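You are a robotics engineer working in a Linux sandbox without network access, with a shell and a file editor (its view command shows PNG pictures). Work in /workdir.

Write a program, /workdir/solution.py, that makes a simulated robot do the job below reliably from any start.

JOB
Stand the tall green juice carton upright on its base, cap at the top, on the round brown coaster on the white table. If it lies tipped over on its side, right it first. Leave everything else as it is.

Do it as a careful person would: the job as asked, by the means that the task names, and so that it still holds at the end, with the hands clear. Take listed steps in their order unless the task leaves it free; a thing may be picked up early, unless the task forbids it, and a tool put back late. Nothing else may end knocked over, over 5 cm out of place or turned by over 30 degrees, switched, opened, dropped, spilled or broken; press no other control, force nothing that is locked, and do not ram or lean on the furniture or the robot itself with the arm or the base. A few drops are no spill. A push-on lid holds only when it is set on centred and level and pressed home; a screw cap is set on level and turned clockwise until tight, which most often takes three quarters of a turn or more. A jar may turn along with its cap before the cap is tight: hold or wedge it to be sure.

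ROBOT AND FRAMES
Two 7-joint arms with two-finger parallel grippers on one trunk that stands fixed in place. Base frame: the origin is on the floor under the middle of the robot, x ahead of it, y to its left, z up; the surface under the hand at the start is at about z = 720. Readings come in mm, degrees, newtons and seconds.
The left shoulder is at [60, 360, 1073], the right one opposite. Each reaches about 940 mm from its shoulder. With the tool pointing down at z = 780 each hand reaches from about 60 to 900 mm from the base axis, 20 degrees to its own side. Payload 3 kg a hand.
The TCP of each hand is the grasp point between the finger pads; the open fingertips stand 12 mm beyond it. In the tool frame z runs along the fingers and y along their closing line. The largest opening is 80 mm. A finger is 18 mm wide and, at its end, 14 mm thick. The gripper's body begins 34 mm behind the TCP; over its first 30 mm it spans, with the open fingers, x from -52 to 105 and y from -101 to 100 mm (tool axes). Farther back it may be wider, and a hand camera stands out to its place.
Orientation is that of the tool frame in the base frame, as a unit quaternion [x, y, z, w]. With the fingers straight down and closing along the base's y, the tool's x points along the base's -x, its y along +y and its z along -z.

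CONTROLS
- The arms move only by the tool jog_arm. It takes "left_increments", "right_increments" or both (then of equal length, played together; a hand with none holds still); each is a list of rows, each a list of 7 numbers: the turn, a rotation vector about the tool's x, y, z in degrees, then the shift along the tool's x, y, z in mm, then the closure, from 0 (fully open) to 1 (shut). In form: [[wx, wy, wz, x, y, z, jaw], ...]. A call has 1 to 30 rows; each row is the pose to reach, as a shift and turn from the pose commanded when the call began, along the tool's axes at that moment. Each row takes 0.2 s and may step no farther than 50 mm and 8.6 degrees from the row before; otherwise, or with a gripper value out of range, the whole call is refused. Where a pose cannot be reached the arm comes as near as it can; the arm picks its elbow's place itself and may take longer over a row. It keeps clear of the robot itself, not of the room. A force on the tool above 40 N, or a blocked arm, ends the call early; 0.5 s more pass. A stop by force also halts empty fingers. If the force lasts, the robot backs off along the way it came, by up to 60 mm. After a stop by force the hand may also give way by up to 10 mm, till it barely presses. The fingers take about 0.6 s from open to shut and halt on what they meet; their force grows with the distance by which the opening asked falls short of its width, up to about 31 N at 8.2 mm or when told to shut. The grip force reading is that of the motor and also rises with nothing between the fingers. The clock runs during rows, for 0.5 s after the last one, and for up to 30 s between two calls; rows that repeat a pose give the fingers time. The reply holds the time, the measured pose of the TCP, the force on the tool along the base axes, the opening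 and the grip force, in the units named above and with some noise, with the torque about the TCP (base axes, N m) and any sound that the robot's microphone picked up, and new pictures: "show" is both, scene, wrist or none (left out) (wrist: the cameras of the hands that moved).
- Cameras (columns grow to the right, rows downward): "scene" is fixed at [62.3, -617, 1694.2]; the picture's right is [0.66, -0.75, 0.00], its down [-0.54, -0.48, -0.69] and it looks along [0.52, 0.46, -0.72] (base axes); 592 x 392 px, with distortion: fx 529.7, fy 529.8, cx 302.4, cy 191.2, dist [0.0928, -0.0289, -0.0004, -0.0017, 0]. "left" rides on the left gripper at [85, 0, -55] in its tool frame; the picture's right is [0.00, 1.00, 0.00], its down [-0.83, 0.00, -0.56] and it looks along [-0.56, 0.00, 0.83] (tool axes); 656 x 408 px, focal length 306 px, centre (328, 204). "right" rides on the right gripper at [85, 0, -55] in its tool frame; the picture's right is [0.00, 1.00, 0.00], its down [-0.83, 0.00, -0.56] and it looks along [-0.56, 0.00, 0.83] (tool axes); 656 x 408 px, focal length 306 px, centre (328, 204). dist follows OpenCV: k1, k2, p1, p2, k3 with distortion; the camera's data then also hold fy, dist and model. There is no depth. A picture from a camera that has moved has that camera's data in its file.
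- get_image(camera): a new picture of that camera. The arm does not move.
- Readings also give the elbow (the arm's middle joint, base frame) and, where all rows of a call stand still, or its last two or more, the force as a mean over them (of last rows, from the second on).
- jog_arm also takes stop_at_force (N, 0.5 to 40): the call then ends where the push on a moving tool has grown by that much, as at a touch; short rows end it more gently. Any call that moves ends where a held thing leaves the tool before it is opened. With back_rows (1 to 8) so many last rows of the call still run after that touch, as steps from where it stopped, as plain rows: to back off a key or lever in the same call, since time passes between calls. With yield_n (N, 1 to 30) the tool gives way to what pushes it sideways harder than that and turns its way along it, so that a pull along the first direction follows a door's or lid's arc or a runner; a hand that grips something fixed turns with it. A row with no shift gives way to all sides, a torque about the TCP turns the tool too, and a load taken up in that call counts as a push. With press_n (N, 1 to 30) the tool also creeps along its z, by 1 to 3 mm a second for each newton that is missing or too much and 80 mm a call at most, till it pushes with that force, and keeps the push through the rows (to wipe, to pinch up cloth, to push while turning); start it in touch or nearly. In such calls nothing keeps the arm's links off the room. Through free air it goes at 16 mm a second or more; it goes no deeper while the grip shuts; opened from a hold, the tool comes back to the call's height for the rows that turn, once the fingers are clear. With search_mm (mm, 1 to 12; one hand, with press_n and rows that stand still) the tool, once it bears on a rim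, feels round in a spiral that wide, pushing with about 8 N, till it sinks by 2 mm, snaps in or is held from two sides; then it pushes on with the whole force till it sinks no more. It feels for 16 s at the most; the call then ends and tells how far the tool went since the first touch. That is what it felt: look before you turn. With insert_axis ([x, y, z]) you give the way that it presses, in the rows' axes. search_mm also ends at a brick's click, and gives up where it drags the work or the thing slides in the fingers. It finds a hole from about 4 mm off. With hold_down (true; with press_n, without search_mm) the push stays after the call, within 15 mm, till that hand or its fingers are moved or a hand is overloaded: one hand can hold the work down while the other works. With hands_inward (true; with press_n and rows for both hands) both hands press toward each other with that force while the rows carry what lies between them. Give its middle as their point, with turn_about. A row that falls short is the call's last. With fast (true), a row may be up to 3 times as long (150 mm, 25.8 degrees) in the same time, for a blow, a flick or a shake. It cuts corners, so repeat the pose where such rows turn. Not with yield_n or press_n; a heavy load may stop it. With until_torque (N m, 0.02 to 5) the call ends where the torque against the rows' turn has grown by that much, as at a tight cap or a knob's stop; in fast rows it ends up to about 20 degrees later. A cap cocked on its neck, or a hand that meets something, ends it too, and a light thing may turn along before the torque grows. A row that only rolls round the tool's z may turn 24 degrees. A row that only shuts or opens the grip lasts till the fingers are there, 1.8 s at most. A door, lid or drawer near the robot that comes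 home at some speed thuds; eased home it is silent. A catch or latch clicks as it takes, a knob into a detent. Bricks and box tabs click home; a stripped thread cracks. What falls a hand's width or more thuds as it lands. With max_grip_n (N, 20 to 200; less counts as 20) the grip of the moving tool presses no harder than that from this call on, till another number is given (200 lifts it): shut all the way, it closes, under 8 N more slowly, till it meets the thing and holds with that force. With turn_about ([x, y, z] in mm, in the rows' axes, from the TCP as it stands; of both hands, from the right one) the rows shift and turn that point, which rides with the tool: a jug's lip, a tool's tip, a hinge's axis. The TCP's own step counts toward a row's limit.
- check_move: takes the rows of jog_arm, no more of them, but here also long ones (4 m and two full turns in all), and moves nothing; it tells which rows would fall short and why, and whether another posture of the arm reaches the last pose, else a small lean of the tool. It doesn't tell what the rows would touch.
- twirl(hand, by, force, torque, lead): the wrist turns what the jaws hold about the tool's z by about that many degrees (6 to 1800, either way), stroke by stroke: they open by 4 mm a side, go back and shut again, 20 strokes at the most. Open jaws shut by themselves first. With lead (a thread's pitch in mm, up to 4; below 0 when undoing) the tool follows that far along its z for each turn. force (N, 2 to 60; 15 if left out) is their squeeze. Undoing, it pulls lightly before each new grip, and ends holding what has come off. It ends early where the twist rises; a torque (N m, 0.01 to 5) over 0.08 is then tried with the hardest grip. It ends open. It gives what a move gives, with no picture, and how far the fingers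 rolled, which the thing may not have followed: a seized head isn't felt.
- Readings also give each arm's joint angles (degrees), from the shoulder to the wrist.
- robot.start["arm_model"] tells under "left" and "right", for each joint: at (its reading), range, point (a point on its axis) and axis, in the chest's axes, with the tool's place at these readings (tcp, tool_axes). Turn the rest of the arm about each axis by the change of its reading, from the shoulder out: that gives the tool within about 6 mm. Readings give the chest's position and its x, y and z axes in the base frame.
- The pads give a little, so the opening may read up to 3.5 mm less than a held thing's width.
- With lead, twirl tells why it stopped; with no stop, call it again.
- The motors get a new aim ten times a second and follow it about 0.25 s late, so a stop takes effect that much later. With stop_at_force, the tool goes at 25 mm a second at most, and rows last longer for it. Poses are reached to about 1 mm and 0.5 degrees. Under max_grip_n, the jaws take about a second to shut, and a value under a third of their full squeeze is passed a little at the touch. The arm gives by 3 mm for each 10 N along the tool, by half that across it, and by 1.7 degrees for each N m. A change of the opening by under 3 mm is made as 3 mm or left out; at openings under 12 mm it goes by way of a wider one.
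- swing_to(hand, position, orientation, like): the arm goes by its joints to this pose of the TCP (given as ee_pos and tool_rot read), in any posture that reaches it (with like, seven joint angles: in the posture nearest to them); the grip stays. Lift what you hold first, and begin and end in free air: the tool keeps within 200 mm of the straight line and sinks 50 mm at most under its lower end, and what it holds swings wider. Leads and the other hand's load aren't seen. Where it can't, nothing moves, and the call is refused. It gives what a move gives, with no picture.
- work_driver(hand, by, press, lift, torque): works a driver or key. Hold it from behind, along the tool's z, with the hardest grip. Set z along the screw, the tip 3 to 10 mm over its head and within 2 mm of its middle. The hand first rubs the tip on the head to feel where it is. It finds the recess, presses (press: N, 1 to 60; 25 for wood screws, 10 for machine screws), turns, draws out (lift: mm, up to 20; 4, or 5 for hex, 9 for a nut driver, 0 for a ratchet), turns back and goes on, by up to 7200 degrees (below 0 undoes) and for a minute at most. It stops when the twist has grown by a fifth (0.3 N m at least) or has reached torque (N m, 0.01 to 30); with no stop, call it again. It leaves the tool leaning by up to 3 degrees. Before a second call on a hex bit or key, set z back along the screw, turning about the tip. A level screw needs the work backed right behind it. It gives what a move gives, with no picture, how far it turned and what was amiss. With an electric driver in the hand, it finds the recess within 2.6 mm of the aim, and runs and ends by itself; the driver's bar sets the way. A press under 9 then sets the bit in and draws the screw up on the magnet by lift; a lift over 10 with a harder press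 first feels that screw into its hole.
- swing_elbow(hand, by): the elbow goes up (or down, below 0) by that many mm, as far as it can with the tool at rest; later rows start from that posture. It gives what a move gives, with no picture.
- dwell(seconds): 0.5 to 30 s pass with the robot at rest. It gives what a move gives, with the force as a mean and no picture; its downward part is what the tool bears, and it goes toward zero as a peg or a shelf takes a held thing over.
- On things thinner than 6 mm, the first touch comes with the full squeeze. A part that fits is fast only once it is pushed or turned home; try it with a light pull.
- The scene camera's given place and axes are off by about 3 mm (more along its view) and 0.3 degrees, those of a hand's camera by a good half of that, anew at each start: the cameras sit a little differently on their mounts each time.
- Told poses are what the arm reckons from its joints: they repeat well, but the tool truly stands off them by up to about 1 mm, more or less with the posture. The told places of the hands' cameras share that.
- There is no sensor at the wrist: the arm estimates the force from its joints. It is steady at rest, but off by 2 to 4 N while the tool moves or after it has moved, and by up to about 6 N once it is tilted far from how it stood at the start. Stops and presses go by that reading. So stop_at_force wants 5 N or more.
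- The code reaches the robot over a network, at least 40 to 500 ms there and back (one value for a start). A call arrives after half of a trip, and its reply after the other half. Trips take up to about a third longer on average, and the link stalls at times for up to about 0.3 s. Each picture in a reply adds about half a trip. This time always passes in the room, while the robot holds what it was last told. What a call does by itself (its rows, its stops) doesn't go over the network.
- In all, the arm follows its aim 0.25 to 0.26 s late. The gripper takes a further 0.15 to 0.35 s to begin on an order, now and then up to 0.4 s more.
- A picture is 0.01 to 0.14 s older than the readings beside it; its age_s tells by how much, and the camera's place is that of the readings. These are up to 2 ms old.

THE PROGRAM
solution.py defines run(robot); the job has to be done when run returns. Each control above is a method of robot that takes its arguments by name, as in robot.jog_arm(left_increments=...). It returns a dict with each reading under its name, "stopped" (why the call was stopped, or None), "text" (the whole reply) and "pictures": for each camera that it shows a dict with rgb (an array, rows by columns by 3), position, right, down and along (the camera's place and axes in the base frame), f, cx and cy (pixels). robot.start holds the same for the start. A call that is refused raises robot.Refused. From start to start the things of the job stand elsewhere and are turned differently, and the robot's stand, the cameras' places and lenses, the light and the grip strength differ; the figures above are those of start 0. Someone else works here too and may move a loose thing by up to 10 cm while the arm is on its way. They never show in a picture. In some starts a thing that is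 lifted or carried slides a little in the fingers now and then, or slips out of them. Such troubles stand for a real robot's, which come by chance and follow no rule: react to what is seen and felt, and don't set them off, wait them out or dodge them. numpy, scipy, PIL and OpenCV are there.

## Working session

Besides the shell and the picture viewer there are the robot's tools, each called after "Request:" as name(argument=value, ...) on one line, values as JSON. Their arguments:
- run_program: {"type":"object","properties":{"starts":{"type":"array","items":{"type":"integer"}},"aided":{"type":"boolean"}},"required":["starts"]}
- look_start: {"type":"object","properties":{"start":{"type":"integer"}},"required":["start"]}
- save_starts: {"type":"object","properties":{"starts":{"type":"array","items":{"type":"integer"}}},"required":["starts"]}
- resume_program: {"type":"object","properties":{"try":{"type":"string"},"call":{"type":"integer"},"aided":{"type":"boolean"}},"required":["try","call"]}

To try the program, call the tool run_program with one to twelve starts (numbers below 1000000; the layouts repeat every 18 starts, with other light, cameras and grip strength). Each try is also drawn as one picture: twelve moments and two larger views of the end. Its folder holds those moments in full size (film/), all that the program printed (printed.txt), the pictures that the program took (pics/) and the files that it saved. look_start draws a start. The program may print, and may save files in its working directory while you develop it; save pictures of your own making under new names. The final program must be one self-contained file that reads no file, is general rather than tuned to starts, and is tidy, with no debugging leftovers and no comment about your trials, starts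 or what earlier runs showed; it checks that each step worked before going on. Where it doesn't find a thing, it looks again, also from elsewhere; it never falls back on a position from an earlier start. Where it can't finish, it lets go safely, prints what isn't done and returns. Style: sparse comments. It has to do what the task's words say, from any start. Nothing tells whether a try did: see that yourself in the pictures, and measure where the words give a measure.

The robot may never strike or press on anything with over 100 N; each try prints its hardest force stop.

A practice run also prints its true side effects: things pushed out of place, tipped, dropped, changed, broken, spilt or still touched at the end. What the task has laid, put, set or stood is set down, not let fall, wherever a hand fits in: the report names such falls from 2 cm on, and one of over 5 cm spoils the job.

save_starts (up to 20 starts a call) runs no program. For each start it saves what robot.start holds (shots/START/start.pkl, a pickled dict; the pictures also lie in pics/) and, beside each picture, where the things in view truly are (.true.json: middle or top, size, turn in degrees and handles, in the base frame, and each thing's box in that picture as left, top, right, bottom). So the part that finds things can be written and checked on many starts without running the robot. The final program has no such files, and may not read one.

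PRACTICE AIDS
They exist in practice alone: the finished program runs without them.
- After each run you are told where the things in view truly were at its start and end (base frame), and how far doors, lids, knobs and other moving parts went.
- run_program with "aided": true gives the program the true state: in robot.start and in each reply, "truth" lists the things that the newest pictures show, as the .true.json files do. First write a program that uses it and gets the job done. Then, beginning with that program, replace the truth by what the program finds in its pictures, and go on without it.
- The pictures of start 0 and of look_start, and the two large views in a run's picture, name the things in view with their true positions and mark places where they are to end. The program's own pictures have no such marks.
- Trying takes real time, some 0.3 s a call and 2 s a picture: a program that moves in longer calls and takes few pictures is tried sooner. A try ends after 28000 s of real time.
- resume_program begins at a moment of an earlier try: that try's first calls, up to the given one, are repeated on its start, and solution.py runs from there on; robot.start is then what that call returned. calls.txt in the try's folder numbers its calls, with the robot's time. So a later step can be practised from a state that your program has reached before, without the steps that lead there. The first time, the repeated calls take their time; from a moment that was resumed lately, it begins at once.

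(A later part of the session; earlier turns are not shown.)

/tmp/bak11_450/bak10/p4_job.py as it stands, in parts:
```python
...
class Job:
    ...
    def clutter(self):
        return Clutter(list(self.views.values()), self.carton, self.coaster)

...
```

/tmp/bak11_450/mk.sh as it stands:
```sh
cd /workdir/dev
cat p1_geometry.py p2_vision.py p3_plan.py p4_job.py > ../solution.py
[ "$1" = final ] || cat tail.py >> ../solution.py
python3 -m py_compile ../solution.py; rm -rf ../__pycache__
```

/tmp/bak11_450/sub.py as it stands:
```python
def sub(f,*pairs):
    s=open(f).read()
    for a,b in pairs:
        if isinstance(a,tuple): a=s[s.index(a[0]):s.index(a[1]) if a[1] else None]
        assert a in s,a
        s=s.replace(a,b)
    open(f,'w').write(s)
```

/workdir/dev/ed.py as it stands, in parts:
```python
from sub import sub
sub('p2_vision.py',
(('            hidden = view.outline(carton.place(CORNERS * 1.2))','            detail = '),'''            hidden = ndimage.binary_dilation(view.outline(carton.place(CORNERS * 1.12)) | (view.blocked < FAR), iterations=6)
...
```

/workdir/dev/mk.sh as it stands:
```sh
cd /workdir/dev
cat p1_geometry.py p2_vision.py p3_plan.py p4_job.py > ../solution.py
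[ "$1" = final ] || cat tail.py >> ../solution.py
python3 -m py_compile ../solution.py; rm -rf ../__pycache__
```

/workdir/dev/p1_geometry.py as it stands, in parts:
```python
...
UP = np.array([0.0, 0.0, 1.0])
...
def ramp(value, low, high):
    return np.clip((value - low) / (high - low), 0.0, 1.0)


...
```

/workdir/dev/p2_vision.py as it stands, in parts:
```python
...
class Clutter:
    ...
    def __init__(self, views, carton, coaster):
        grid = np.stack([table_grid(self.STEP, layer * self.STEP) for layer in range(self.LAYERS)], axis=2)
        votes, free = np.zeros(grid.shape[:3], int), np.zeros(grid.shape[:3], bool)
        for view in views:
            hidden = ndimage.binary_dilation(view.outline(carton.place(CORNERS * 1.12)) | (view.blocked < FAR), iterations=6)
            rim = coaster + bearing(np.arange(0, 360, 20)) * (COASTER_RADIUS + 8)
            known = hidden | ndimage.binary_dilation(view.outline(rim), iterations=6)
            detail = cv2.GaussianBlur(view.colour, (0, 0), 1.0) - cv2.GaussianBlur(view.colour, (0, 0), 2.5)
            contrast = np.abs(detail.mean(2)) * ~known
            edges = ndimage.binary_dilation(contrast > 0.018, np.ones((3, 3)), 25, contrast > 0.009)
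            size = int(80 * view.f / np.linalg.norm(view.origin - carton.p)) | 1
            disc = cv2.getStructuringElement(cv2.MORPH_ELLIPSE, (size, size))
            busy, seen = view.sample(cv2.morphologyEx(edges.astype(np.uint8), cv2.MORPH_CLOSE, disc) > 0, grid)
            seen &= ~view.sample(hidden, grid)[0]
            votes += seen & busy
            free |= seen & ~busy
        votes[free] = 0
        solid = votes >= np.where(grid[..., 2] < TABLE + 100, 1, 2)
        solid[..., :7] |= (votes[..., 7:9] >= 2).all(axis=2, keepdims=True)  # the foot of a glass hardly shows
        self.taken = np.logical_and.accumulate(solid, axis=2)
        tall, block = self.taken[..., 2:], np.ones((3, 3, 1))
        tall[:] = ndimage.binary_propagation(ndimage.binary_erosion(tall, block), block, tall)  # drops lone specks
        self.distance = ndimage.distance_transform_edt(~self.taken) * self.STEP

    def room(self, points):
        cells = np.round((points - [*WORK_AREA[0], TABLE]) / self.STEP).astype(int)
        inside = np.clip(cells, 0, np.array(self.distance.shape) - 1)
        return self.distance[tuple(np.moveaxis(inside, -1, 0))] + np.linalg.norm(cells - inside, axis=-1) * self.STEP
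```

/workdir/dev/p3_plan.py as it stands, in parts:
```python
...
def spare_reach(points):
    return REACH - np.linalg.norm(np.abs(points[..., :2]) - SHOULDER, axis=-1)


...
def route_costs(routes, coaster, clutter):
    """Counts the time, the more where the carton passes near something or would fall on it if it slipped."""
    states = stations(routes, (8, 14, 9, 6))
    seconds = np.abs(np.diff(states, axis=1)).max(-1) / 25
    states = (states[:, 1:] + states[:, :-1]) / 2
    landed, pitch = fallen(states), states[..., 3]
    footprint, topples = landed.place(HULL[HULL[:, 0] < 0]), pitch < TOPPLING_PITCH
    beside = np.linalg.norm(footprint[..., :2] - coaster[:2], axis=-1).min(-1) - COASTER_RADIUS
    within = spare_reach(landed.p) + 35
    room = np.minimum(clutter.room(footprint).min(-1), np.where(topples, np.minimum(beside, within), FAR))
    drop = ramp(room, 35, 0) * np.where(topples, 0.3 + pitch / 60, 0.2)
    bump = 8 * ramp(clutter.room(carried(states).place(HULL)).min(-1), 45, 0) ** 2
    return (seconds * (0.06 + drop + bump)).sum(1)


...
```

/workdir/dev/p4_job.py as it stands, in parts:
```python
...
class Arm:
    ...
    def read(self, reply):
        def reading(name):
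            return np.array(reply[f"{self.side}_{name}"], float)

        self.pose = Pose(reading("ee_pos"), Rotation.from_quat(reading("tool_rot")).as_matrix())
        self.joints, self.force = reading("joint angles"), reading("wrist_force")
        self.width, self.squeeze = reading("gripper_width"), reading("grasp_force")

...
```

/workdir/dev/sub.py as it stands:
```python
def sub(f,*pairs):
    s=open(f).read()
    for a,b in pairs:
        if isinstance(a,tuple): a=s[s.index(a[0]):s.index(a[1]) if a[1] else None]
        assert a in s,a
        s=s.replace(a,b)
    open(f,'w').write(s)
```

View /tmp/a.png

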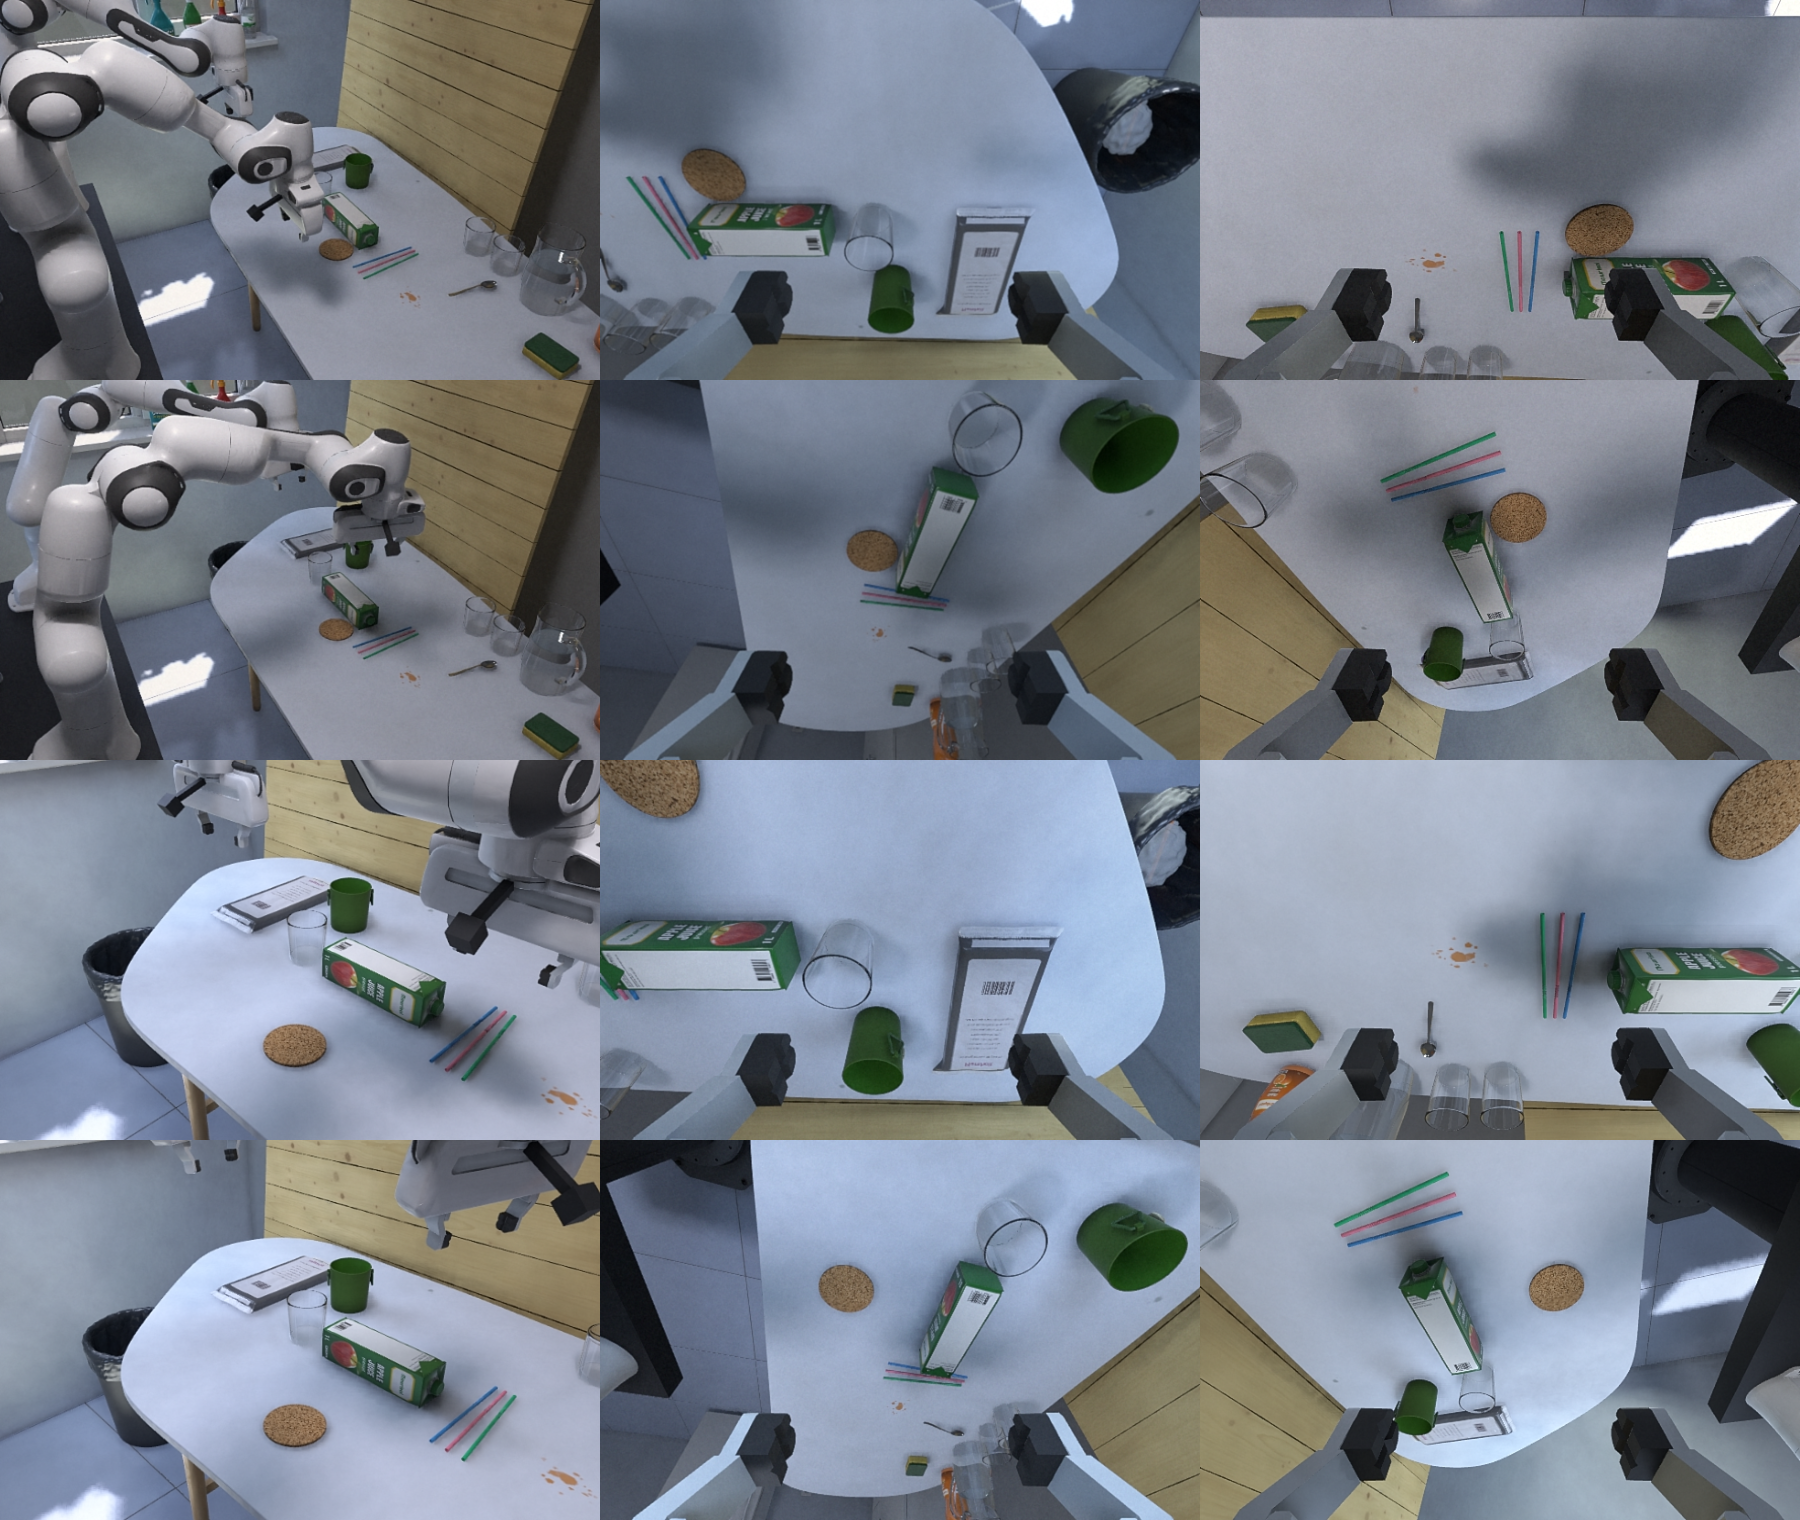

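```bash
cd /workdir/dev; python3 - <<'E'
from sub import sub
sub('p2_vision.py',
("""        self.distance = ndimage""","""        patches = ndimage.label(free[..., 0] & ~self.taken[..., 0])[0]
        table = ndimage.maximum_filter1d(patches == np.bincount(patches.ravel(), patches.ravel() > 0).argmax(), 15)
        self.taken[~np.logical_or.accumulate(table)] = np.arange(self.LAYERS) == 0  # the gap before the table
        self.distance = ndimage"""))
sub('p3_plan.py',
(("    within = spare_reach(landed.p) + 35","    bump = 8"),"""    harm = 0.5 * ramp(clutter.room(footprint).min(-1), 35, 0) + ramp(clutter.room(footprint + 70 * UP).min(-1), 30, 0)
    harm += topples * (0.6 * ramp(beside, 35, 0) + ramp(spare_reach(landed.p), -20, -90))
    drop = harm * np.where(topples, 0.25 + pitch / 60, 0.15)
"""))
E
python3 tp6.py
```

```text
12_1:4 10s [ 812. -121.] [ 722. -200.] r (1, 0, 2) cost 9.6+0.9 spot [90. 79.] head [-90.  -0.  -0.] rc 5.2 q6 14 q5 142 q4 47
12_12:4 11s [ 760. -122.] [ 664. -116.] r (1, 0, 2) cost 7.6+0.5 spot [96. -6.] head [-90.   0.   0.] rc 4.9 q6 20 q5 135 q4 74
12_14:4 11s [ 761. -118.] [ 672. -178.] r (1, 0, 2) cost 9.2+0.9 spot [95. 55.] head [-63. -36.   0.] rc 7.0 q6 32 q5 138 q4 72
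12_14:48 FETCH [((1, 0, 1), np.float64(0.0)), ((1, 0, 3), np.float64(2.1))] to [ 706.7 -117.    15.1    0.    30. ]
12_14:81 FETCH [((1, 0, 1), np.float64(12.5)), ((1, 0, 3), np.float64(14.6))] to [ 706.8 -117.    15.     0.    30. ]
12_17:4 11s [ 762. -121.] [608. -36.] r (1, 0, 2) cost 3.8+0.0 spot [154. -85.] head [-59. -27.  15.] rc 1.3 q6 34 q5 139 q4 73
12_2:4 11s [ 709. -118.] [570. -44.] r (1, 0, 0) cost 12.6+0.0 spot [-55. -95.] head [105. 105. 105.] rc 12.4 q6 17 q5 35 q4 92
12_5:4 11s [760. -70.] [638.  -4.] r (1, 0, 2) cost 11.6+0.1 spot [139. -80.] head [-59. -27.  15.] rc 4.9 q6 40 q5 140 q4 62
12_5:29 11s [760. -72.] [638.  -4.] r (1, 0, 2) cost 11.9+0.0 spot [139. -80.] head [-54. -18.  30.] rc 4.3 q6 25 q5 154 q4 61
12_8:4 8s [759. -71.] [550. -70.] r (1, 0, 2) cost 6.1+0.5 spot [209.  -1.] head [-91.  -1.  -1.] rc 2.8 q6 29 q5 128 q4 66
12_9:4 6s [ 769. -177.] [ 724. -208.] r (1, 0, 2) cost 7.5+1.2 spot [89.  6.] head [-90. -15. -15.] rc 5.6 q6 22 q5 118 q4 62
```

View /tmp/a.png

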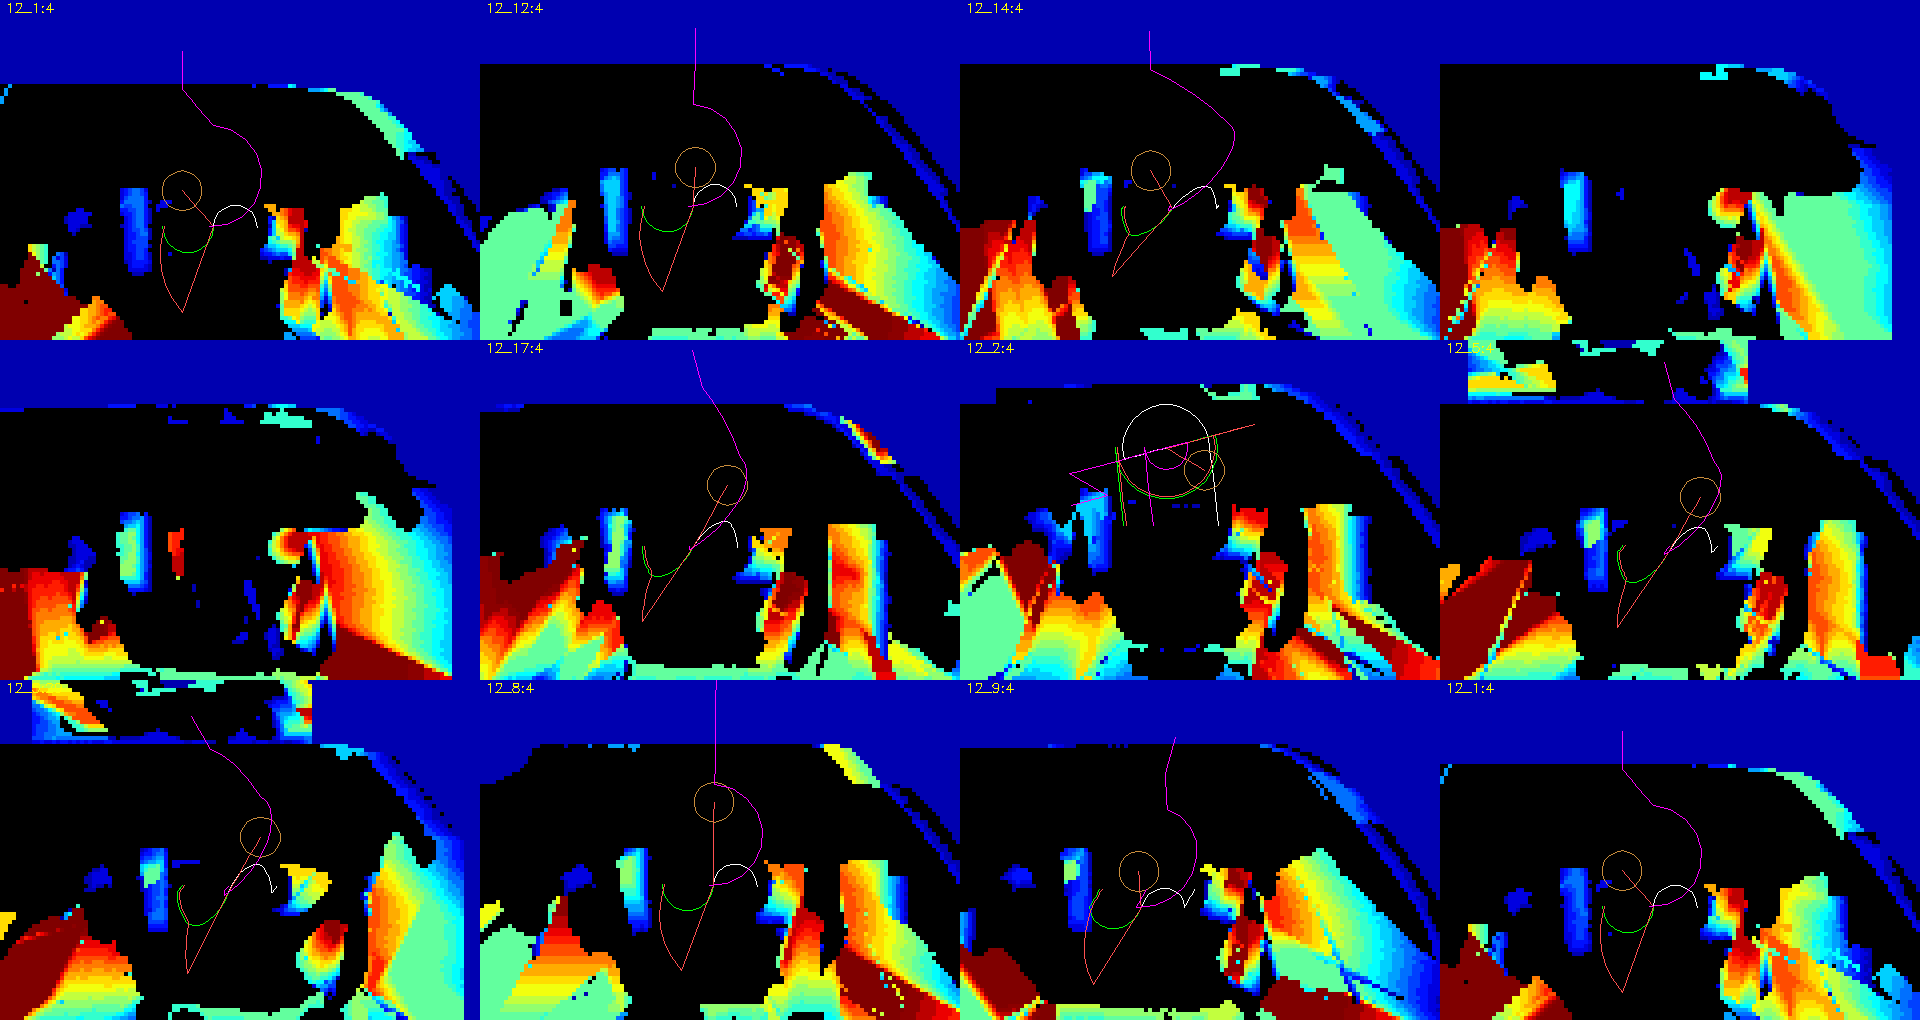

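```bash
cd /workdir/dev; python3 - <<'E'
from sub import sub
sub('p2_vision.py',
("ndimage.label(free[..., 0] & ~self.taken[..., 0])[0]","ndimage.label(ndimage.binary_erosion(free[..., 0] & ~self.taken[..., 0], iterations=4))[0]"),
("argmax(), 15)","argmax(), 25)"))
E
python3 tp6.py
```

```text
12_1:4 11s [ 812. -121.] [ 722. -200.] r (1, 0, 2) cost 9.9+1.6 spot [95. 55.] head [-90. -30. -30.] rc 7.6 q6 39 q5 91 q4 49
12_12:4 11s [ 760. -122.] [ 664. -116.] r (1, 0, 2) cost 8.3+0.7 spot [96. -6.] head [-90. -15. -15.] rc 5.1 q6 31 q5 107 q4 74
12_14:4 11s [ 761. -118.] [ 672. -178.] r (1, 0, 2) cost 9.3+1.0 spot [95. 55.] head [-90. -15. -15.] rc 6.0 q6 27 q5 113 q4 72
12_14:48 FETCH [((1, 0, 1), np.float64(0.0)), ((1, 0, 3), np.float64(2.1))] to [ 706.7 -117.    15.1    0.    30. ]
12_14:81 FETCH [((1, 0, 1), np.float64(12.5)), ((1, 0, 3), np.float64(14.6))] to [ 706.8 -117.    15.     0.    30. ]
12_17:4 11s [ 762. -121.] [608. -36.] r (1, 0, 2) cost 3.6+0.3 spot [154. -85.] head [-54. -30. -30.] rc 1.3 q6 36 q5 79 q4 73
12_2:4 11s [ 709. -118.] [570. -44.] r (1, 0, 2) cost 8.8+0.0 spot [139. -80.] head [-90.  -0.  -0.] rc 6.0 q6 24 q5 135 q4 90
12_5:4 11s [760. -70.] [638.  -4.] r (1, 0, 2) cost 6.9+0.1 spot [139. -80.] head [-59. -27.  15.] rc 4.9 q6 40 q5 140 q4 62
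12_5:29 12s [760. -72.] [638.  -4.] r (1, 0, 2) cost 6.9+0.0 spot [139. -80.] head [-90.  -0.  -0.] rc 3.3 q6 18 q5 125 q4 61
12_8:4 9s [759. -71.] [550. -70.] r (1, 0, 2) cost 6.1+0.5 spot [209.  -1.] head [-91.  -1.  -1.] rc 2.8 q6 29 q5 128 q4 66
12_9:4 5s [ 769. -177.] [ 724. -208.] r (1, 0, 2) cost 7.5+1.2 spot [89.  6.] head [-90. -15. -15.] rc 5.6 q6 22 q5 118 q4 62
```

View /tmp/a.png

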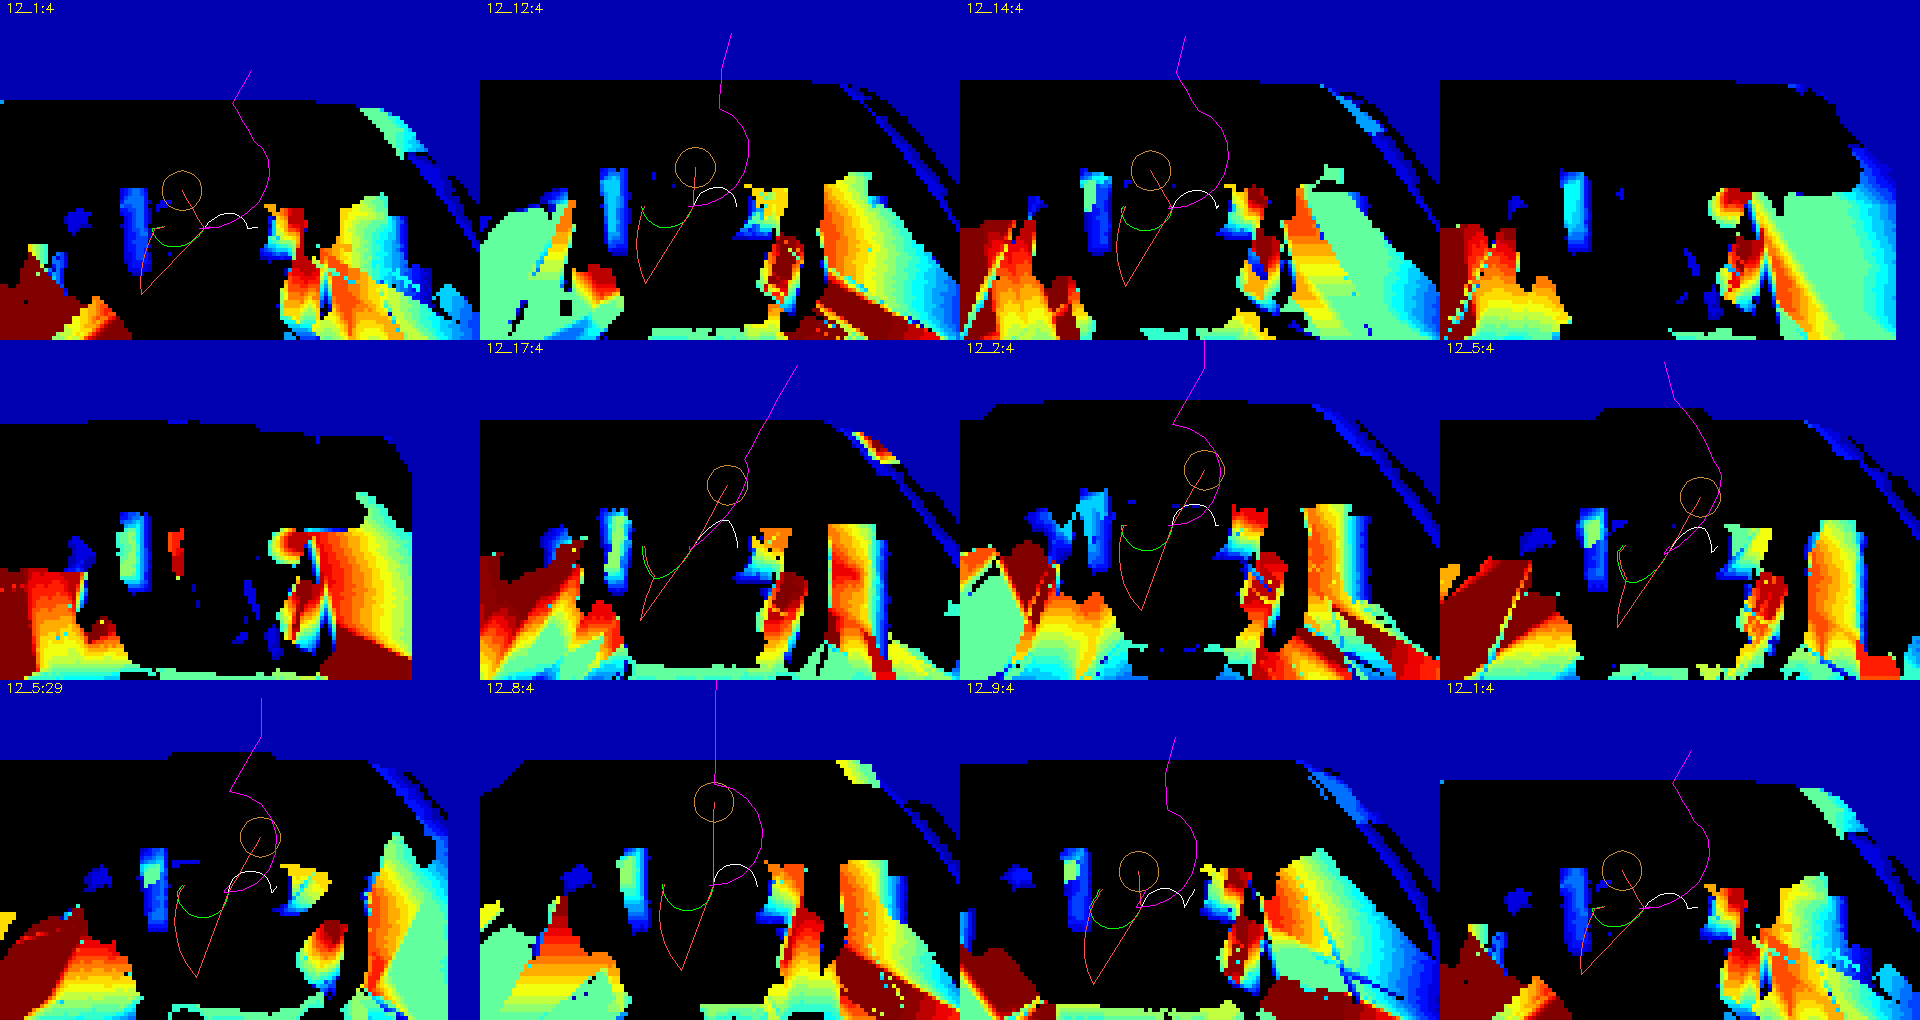

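```bash
cd /workdir; sh dev/mk.sh; sed -n 40,47p runs/012_start14/calls.txt | cut -c1-120
```

```text
40 89.4 s jog_arm
41 90.7 s jog_arm
42 92.1 s jog_arm
43 98.8 s jog_arm
44 100.3 s jog_arm
45 101.2 s jog_arm
46 105.3 s jog_arm
47 108.0 s jog_arm
```

Request:
resume_program(try="012_start14", call=45, aided=true)

```text
start 14: the program ran to its end; ended at 369 s after 113 calls; force stops 0; side effects: table coaster was pushed out of place; picture: runs/013_start14/film.png
truly, at the start (base frame, mm): juice carton middle [760.0, -125.0, 754.0], turned 98.0 degrees; coaster middle [671.0, -180.0, 723.0], turned 93.0 degrees; tumbler middle [760.0, 65.0, 766.0], turned -90.0 degrees; near loop of the green cup middle [892.0, 131.0, 793.0], turned to 0.0 degrees (shut 0.0, open 160.0); lid middle [760.0, -239.0, 754.0], turned 98.0 degrees; short bendy straw middle [770.0, -334.0, 723.0], turned 6.0 degrees; short bendy straw middle [770.0, -312.0, 723.0], turned 3.0 degrees; short bendy straw middle [770.0, -290.0, 723.0], turned 0.0 degrees
truly, at the end (base frame, mm): juice carton middle [687.0, -245.0, 842.0], turned -15.0 degrees; coaster middle [689.0, -249.0, 723.0], turned 109.0 degrees; lid middle [687.0, -245.0, 957.0], turned -15.0 degrees; short bendy straw middle [772.0, -299.0, 723.0], turned 7.0 degrees; short bendy straw middle [770.0, -312.0, 723.0], turned 3.0 degrees; short bendy straw middle [770.0, -334.0, 723.0], turned 6.0 degrees; tumbler middle [760.0, 65.0, 766.0], turned -90.0 degrees
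truly, parts that move: near loop of the green cup turns from 0 (shut) to 160 (open) degrees: 0 at the start, 0 to 0 on the way, 0 at the end; far loop of the green cup turns from 0 (shut) to 160 (open) degrees: 0 at the start, 0 to 0 on the way, 0 at the end
Setback: the carton is not in the fingers
Setback: stopped in row 5 (left hand): the held thing left the tool; the commanded pose is now the measured one
The carton stands on the coaster.
```

```bash
cd /workdir; grep -v "^  #.*check: every" runs/013_start14/txt.txt | sed 's/ true.*//' | cut -c1-175 | head -100
```

```text
SURVEY [ 854.8 -116.1  754.8] [96. 27. -1.] (51, 25)  coaster [ 672. -178.] [671.0, -180.0, 723.0]
  #2 t107 l jog_a10 [ 704.   73. 1108.] q [ 18  25   6  80   5  70 -54] w 79.9 0.0 F [-0.2, 0.8, -1.3] 
  #3 t109 r jog_a10 [ 704. -367. 1107.] q [ 10  15 -15  94  14  70 -84] w 79.7 0.0 F [-0.7, -0.9, 0.1] 
SURVEY [ 856.6 -116.8  755. ] [97. 26. -0.] (104, 14)  coaster [ 672. -178.] [671.0, -180.0, 723.0]
PLAN none
  #5 t116 l jog_a8 [ 718.   83. 1119.] q [ 12  29  10  72   6  77 -80] w 79.9 0.1 F [-1.2, 0.9, -2.8] 
PLAN right d9.0 s11.0 lean-18.0 cam 1.0 cost 0.1 [ 856.6 -116.8] head [15.]
  #7 t120 r jog_a18 [ 868. -114.  905.] q [  13   60    6   54   -8   48 -175] w 79.7 0.2 F [-0.8, -0.1, -0.9] 
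TRACK [ 855.5 -116.4  754.1] roll [ 0.  -0.1] (94, 3) off [0.  0.6 0. ] ERR [-0.2  1.1  0.1] 0.1
  #9 t125 r jog_a8 [ 866. -114.  818.] q [  14   68    6   53   -9   41 -174] w 79.7 0.0 F [-0.5, -0.7, -1.3] 
TRACK [ 855.5 -116.4  754.7] roll [-0.1 -0.1] (24, 0) off [0.  0.6 0. ] ERR [-0.2  1.1  0.7] 0.1
  #11 t130 r jog_a11 [ 867. -113.  763.] q [  14   77    6   46  -10   40 -175] w 79.7 0.0 F [0.0, -1.3, -1.5] 
  #12 t132 r jog_a4 [ 867. -113.  764.] q [  14   77    6   46  -10   40 -175] w 65.7 19.8 F [-2.3, -1.4, 1.6] 
HOLD [ 855. -116.   15.    0.   30.] d8.2 s10.8 lean-19.4 (48, 1) True [ 672. -178.] ERR [1.6 1.3 1.6] 1.4
  #14 t135 r jog_a5 [ 866. -114.  793.] q [  14   71    7   51  -10   40 -174] w 65.7 20.2 F [-1.9, 0.0, -9.7] 
HOLD [ 855. -116.   15.    0.   30.] d9.0 s10.7 lean-19.1 (49, 7) True [ 672. -178.] ERR [1.2 0.8 0.8] 0.8
  #16 t138 r jog_a4 [ 866. -114.  793.] q [  14   71    7   51  -10   40 -174] w 65.7 19.5 F [-1.9, 0.0, -10.1] 
  #18 t139 r jog_a1 [ 867. -114.  793.] q [  13   72    7   51  -10   40 -174] w 65.7 19.9 F [-1.6, -0.5, -9.8] 
  #19 t146 r jog_a16 [ 716. -113.  791.] q [  18   44    2  104  -11   13 -166] w 65.7 19.8 F [-1.2, -2.4, -8.9] 
  #20 t152 r jog_a30 [ 715. -114.  770.] q [  18   47    2  103  -12   11 -165] w 65.7 20.3 F [-1.6, -1.4, -6.9] stopped in row 27 (right hand): the force on the tool changed 
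  #21 t152 r jog_a1 [ 716. -114.  770.] q [  18   47    2  103  -12   11 -165] w 65.7 19.8 F [-1.0, -0.8, -5.4] 
  #22 t153 r jog_a1 [ 716. -114.  770.] q [  18   47    2  103  -12   12 -165] w 65.7 19.9 F [-1.3, -1.4, -3.4] 
  #23 t154 r jog_a1 [ 716. -114.  770.] q [  18   47    2  103  -12   11 -165] w 65.7 19.6 F [0.9, 0.0, -1.5] 
  #24 t157 r jog_a4 [ 716. -114.  770.] q [  18   47    2  103  -12   12 -165] w 79.8 0.3 F [-0.2, -0.2, 1.5] 
  #25 t159 r jog_a8 [ 686. -123.  857.] q [  16   32    4  114  -13   15 -165] w 79.7 0.1 F [-0.3, -0.9, 0.0] 
  #26 t160 r jog_a3 [ 674. -126.  958.] q [  14   19    7  117   -9   25 -168] w 79.7 0.0 F [0.0, -1.0, 0.2] 
  #27 t162 r jog_a4 [ 674. -126.  958.] q [  14   19    7  117   -9   25 -168] w 79.7 0.1 F [-0.4, -0.6, -0.2] 
  #28 t169 r jog_a30 [ 500. -320. 1090.] q [  4 -18   2 134  -1  66 -21] w 79.7 0.1 F [0.4, 1.4, 1.5] 
  #29 t170 r jog_a4 [ 473. -350. 1090.] q [ -1 -24   3 141   1  63   1] w 79.7 0.0 F [-1.9, -0.6, 1.4] 
SURVEY [ 702.5 -107.5  755.3] [97. 25. -0.] (92, 41) ERR [ 0.8  0.9 -2.8] 0.6
  #31 t175 l jog_a10 [ 628.   77. 1108.] q [ 17  11   9 101   5  63 -52] w 79.9 0.1 F [-0.1, 1.5, -0.6] 
  #32 t178 r jog_a10 [ 629. -364. 1109.] q [  5   1  -8 112  10  65 -82] w 79.7 0.0 F [1.6, 0.2, 0.8] 
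SURVEY [ 703.4 -107.9  756. ] [96. 27.  0.] (75, 44) ERR [ 1.7  0.5 -2. ] 0.9
  #34 t189 l jog_a8 [ 615.  137. 1126.] q [ 11   2   7 110  16  60 -69] w 79.9 0.1 F [-2.4, 0.0, -1.4] 
PLAN right d4.0 s11.0 lean10.0 cam -1.0 cost 4.9 [ 576.7 -125. ] head [16. 16. 91. 91. 91.]
  #36 t194 r jog_a18 [707. -88. 898.] q [29 45 -7 76 -1 71  9] w 79.7 0.1 F [1.2, -1.2, -0.1] 
TRACK [ 702.2 -106.   759.7] roll [-2.4  9.9] (77, 6) off [0.  0.6 0.6] ERR [0.5 2.4 1.6] 0.2
  #38 t199 r jog_a7 [710. -93. 818.] q [30 53 -8 74 -3 65 11] w 79.7 0.0 F [-1.4, -0.9, -0.5] 
TRACK [ 702.1 -105.5  759.8] roll [-2.4  9.9] (23, 3) off [0.  0.6 0.6] ERR [0.4 3.  1.7] 0.3
  #40 t203 r jog_a10 [ 713. -102.  764.] q [29 58 -7 72 -3 61 12] w 79.7 0.0 F [-0.3, -1.1, 0.5] 
  #41 t205 r jog_a4 [ 713. -102.  764.] q [29 58 -7 72 -3 61 12] w 66.8 17.7 F [0.2, -2.8, 0.3] 
  #42 t206 r jog_a4 [ 713. -102.  764.] q [28 58 -7 72 -2 62 11] w 66.6 20.5 F [-1.7, -1.2, 0.9] 
HOLD [ 702. -105.   16.    0.   30.] d6.1 s11.0 lean9.7 (40, 5) True [ 672. -180.] ERR [ 0.6  1.2 -0. ] 0.5
  #44 t209 r jog_a5 [ 713. -102.  793.] q [29 55 -7 74 -3 64 11] w 66.6 20.7 F [0.1, -1.7, -11.0] 
HOLD [ 702. -105.   16.    0.   30.] d3.8 s10.6 lean9.8 (47, 6) True [ 672. -180.] ERR [1.  0.8 2.5] 0.4
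  #46 t214 r jog_a10 [ 650. -112.  788.] q [24 43 -2 96  3 50  5] w 66.6 20.4 F [2.0, -1.1, -9.5] 
HOLD [ 639. -115.   16.    0.   30.] d4.4 s10.4 lean10.0 (48, 11) True [ 672. -180.] ERR [1.5 1.  1.5] 0.6
  !! MOVED coaster [671.0, -181.0, 723.0] [689.0, -249.0, 723.0]
  #48 t217 r jog_a8 [ 643. -113.  789.] q [24 42 -2 98  3 50  5] w 67.1 0.0 F [0.2, 0.0, -1.2] stopped in row 2 (right hand): the force on the tool changed by as much as was a
  #50 t220 r jog_a4 [ 646. -112.  799.] q [24 41 -2 98  3 50  5] w 18.2 0.1 F [-0.4, 0.0, 2.8] stopped in row 3 (right hand): the held thing left the tool; the commanded pose 
  #51 t222 r jog_a8 [ 660. -107.  890.] q [24 35 -2 94  2 60  5] w 0.7 0.0 F [-2.1, -0.7, -1.5] 
  #52 t223 r jog_a3 [ 666. -107.  993.] q [24 29 -2 88  2 72  6] w 0.7 0.1 F [-2.1, -1.1, -0.2] 
  #53 t226 r jog_a4 [ 667. -106.  993.] q [24 29 -2 88  2 72  6] w 79.9 0.1 F [-1.8, -1.1, -0.2] 
  #54 t229 r jog_a13 [ 474. -350. 1090.] q [ 14 -25 -12 141  -5  64   5] w 79.9 0.0 F [-1.7, -0.1, -1.4] 
SURVEY [ 632.6 -113.9  754.3] [96. 27.  1.] (94, 34) ERR [0.9 2.6 0.3] 1.2
  #56 t234 l jog_a10 [ 602.   40. 1108.] q [ 18  10  11 103   5  62 -48] w 79.9 0.0 F [-1.4, 1.6, -0.4] 
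  #57 t237 r jog_a10 [ 602. -400. 1108.] q [ 22  -3 -28 117   8  65 -84] w 79.9 0.0 F [-1.2, 0.1, 0.0] 
SURVEY [ 632.8 -114.7  754.5] [96. 27.  0.] (76, 32) ERR [1.1 1.7 0.4] 0.6
  #59 t251 r jog_a8 [ 727. -452. 1112.] q [  11   26  -27   80   17   80 -117] w 79.9 0.0 F [1.5, -1.7, -0.4] 
PLAN left d3.0 s11.0 lean0.0 cam 1.0 cost 4.4 [ 632.8 -114.7] head [16. 16. 16.  1.  1.]
  #61 t255 l jog_a18 [ 644. -113.  897.] q [  26   50   20   71  -18   63 -117] w 79.9 0.1 F [-0.3, 0.7, -1.3] 
TRACK [ 633.3 -115.   754.1] roll [-0.1 -0.1] (74, 17) off [0.  0.6 0. ] ERR [1.6 1.5 0. ] 0.7
  #63 t261 l jog_a7 [ 643. -112.  812.] q [  26   57   19   71  -20   55 -116] w 79.9 0.0 F [-0.7, 0.9, 0.3] 
TRACK [ 633.6 -115.8  753.9] roll [-0.  -0.1] (31, 0) off [0.  0.6 0. ] ERR [ 1.9  0.7 -0.1] 0.6
  #65 t265 l jog_a11 [ 645. -113.  757.] q [  27   64   18   68  -21   52 -116] w 79.9 0.1 F [-1.4, 1.1, -0.1] 
  #66 t267 l jog_a4 [ 645. -113.  757.] q [  27   64   18   68  -21   52 -116] w 65.8 19.2 F [-1.4, 1.5, 0.6] 
HOLD [ 634. -116.   16.    0.   30.] d3.7 s11.8 lean-1.9 (39, 12) True [ 688. -246.] ERR [ 1.6  0.5 -0.3] 1.2
  #68 t270 l jog_a5 [ 645. -113.  788.] q [  26   60   18   70  -20   53 -116] w 62.7 0.3 F [-3.0, 0.0, 1.9] stopped in row 5 (left hand): the held thing left the tool; the co
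  #69 t272 l jog_a4 [ 646. -114.  794.] q [  26   60   19   69  -20   54 -116] w 44.5 13.3 F [-4.0, 4.3, 10.4] 
  #70 t273 l jog_a8 [ 645. -113.  816.] q [  26   57   19   71  -20   55 -116] w 26.6 0.1 F [-1.5, 0.1, -1.1] stopped in row 3 (left hand): the held thing left the tool; the c
  #71 t275 l jog_a5 [ 645. -114.  990.] q [  25   45   23   66  -17   72 -118] w 0.0 33.3 F [-3.3, 0.2, 1.0] 
  #72 t277 l jog_a4 [ 646. -114.  989.] q [  25   46   22   65  -17   72 -118] w 79.8 0.2 F [-2.9, 0.9, 0.9] 
  #73 t282 l jog_a23 [ 626.   84. 1119.] q [ 10   9  14 103   9  62 -60] w 79.8 0.1 F [-0.5, 2.6, -3.7] 
SURVEY [ 632.9 -114.8  753.8] [96. 26. -2.] (89, 37) ERR [ 1.2  1.6 -0.2] 0.6
  #75 t287 l jog_a10 [ 601.   40. 1108.] q [ 14  10  16 102   4  63 -47] w 79.8 0.0 F [-0.6, 2.5, -2.0] 
  #76 t290 r jog_a10 [ 601. -400. 1108.] q [ 20  -3 -27 117   8  65 -84] w 79.9 0.0 F [-0.6, -0.9, -0.2] 
SURVEY [ 633.4 -114.8  754.3] [96. 26. -1.] (78, 30) ERR [1.7 1.6 0.3] 0.2
  #78 t302 r jog_a8 [ 655. -452. 1112.] q [ 16   9 -29 103  11  70 -96] w 79.9 0.1 F [-0.8, 0.4, -0.7] 
PLAN left d3.0 s11.0 lean0.0 cam 1.0 cost 3.7 [ 635.  -150.7] head [ 15.  15.   6.  -3. -15.]
  #80 t307 l jog_a18 [ 648. -114.  897.] q [  24   52   23   68  -21   66 -116] w 79.8 0.1 F [-1.9, 0.2, -0.2] 
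TRACK [ 633.7 -115.2  754.1] roll [-0.1 -0.1] (83, 13) off [ 0.   0.6 -0.2] ERR [2.  1.2 0. ] 0.6
  #82 t312 l jog_a7 [ 645. -113.  813.] q [  24   58   22   70  -23   56 -116] w 79.8 0.0 F [-2.8, -1.1, -1.8] 
TRACK [ 633.9 -115.9  754. ] roll [-0.  -0.1] (30, 0) off [ 0.   0.6 -0.2] ERR [ 2.2  0.6 -0.1] 0.6
  #84 t316 l jog_a11 [ 644. -113.  756.] q [  25   64   21   68  -24   52 -115] w 79.8 0.0 F [-2.6, -1.0, -1.5] 
  #85 t318 l jog_a4 [ 644. -113.  757.] q [  25   64   21   68  -24   52 -115] w 65.7 19.7 F [-2.5, -1.0, -1.4] 
HOLD [ 634. -116.   15.    0.   30.] d3.5 s11.2 lean-1.4 (27, 12) True [ 690. -246.] ERR [ 1.6  0.1 -0.7] 1.0
  #87 t322 l jog_a5 [ 644. -113.  786.] q [  24   61   22   70  -24   53 -115] w 65.7 19.8 F [-1.7, 0.0, -10.7] 
HOLD [ 634. -116.   15.    0.   30.] d2.7 s11.2 lean-1.5 (28, 9) True [ 690. -246.] ERR [ 1.3  0.3 -0.7] 13.3
  #89 t325 l jog_a5 [ 646. -148.  787.] q [  29   66   21   60  -24   58 -114] w 65.7 19.9 F [-1.8, 1.7, -9.7] 
HOLD [ 635. -151.   15.    0.   30.] d2.9 s11.4 lean-1.3 (42, 12) True [ 690. -246.] ERR [ 0.5  0.9 -1.4] 20.3
  #91 t328 l jog_a4 [ 647. -149.  787.] q [  28   66   22   59  -25   58 -122] w 65.7 19.9 F [-2.8, 0.8, -11.9] 
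HOLD [ 635. -151.    6.    0.   30.] d2.4 s11.6 lean-1.4 (40, 14) True [ 690. -246.] ERR [ 0.8 -0.1  0.9] 1.5
  #93 t332 l jog_a8 [ 645. -150.  843.] q [ 39  50   5  83 -50  34 -96] w 65.7 20.2 F [-2.8, 1.7, -9.2] 
HOLD [ 635. -151.    3.   30.   30.] d2.7 s10.2 lean-1.1 (34, 6) True [ 690. -246.] ERR [ 1.9 -0.   2. ] 1.2
  #95 t336 l jog_a9 [ 638. -151.  874.] q [ 62  48 -21  90 -86  30 -53] w 65.7 19.9 F [-2.8, 2.7, -8.6] 
HOLD [ 635. -151.    0.   60.   30.] d2.2 s11.1 lean8.8 (39, 2) True [ 690. -246.] ERR [ 0.7 -0.6  4.3] 0.7
  #97 t340 l jog_a10 [ 633. -150.  873.] q [  74   53  -30   92 -107   42  -26] w 65.7 19.3 F [-2.1, 2.6, -8.7] 
HOLD [ 635. -151.   -3.   90.   30.] d2.6 s20.6 lean9.3 (26, 6) True [ 690. -246.] ERR [-0.4 -0.3  1.8] 0.6
  #99 t345 l jog_a9 [ 660. -198.  882.] q [  69   58  -29   80 -108   36  -30] w 65.7 20.1 F [-0.9, 3.1, -9.8] 
HOLD [ 662. -198.   -9.   90.   30.] d4.0 s20.5 lean8.4 (38, 15) True [ 690. -246.] ERR [ 1.5 -0.   1.5] 0.8
```

```bash
cd /workdir; cat > dev/ts.py <<'E'
import re,glob,sys
for f in sorted(sum((glob.glob(f'/workdir/runs/{a}*/txt.txt') for a in sys.argv[1:]),[])):
    L=open(f).read().split('\n'); ev=[]; hold=None; last=None; t0=0; held=False
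    for i,l in enumerate(L):
        m=re.match(r'HOLD \[(.*?)\] d(\S+) s(\S+) lean(\S+)',l)
        if m: hold=m.group(1).split(); 
        if 'MOVED' in l:
            a=[float(x) for x in re.findall(r'-?\d+\.\d',l)]; ev.append(f'C{((a[0]-a[3])**2+(a[1]-a[4])**2)**.5:.0f}')
        m=re.match(r'  #(\d+) t(\d+) (\w) .* w (\S+) (\S+) F \[(.*?)\](.*)',l)
        if not m: continue
        n,t,s,w,g=int(m[1]),int(m[2]),m[3],float(m[4]),float(m[5])
        if not held and 55<w<73 and g>14: held=s; t0=t
        elif held==s and w>75: held=False
        elif held==s and (g<10 or w<55):
            nxt=[x for x in L[i+1:i+6] if re.match(r'  #\d+ t\d+ '+s,x)][:1]
            ev.append(f'#{n}+{t-t0}s p{hold and hold[3]} w{w:.0f}/{g:.0f}->{nxt and re.search(r" w (\S+ \S+)",nxt[0])[1]}'); held=False
    if ev: print(f.split('/')[3],' | '.join(ev))
E
python3 dev/ts.py 007 008 009 01 2>&1 | cut -c1-260; ls -d runs/00[789]* runs/01* | wc -l
```

```text
007_start0 C22 | C22 | C44 | C22 | C22 | C44 | C22 | C22 | C44 | C22 | C22 | C22 | C22 | C559 | C44 | C559 | C22 | C22 | C559 | C44 | C559 | C22 | C22 | C559 | C44 | C559 | C22 | C22 | C559 | C44 | C22 | C559 | C22 | C559 | C44 | C22 | C559 | C22 | C559 | C44 
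007_start6 C22 | C22 | C44 | C22 | C22 | C44 | C22 | C22 | C44 | C22 | C22 | C22 | C22 | C438 | C100 | C44 | C533 | C22 | C22 | C438 | C100 | C44 | C22 | C533 | C22 | C438 | C100 | C44 | C22 | C533 | C22 | C438 | C100 | C44 | C22 | C533 | C22 | C438 | C100 | C
007_start9 C22 | C22 | C44 | C22 | C22 | C44 | C22 | C22 | C44 | C22 | C22 | C22 | C22 | C593 | C44 | C22 | C593 | C22 | C593 | C44 | C22 | C593 | C22 | C593 | C44 | C22 | C593 | C22 | C593 | C44 | C22 | C22 | C593 | C593 | C44 | C22 | C22 | C593 | C593 | C44 
008_start3 C97
009_start30 C81 | C29 | C29 | C138
010_start30 C43
013_start14 C70 | #48+12s p0. w67/0->18.2 0.1 | #68+3s p0. w63/0->44.5 13.3
40
```

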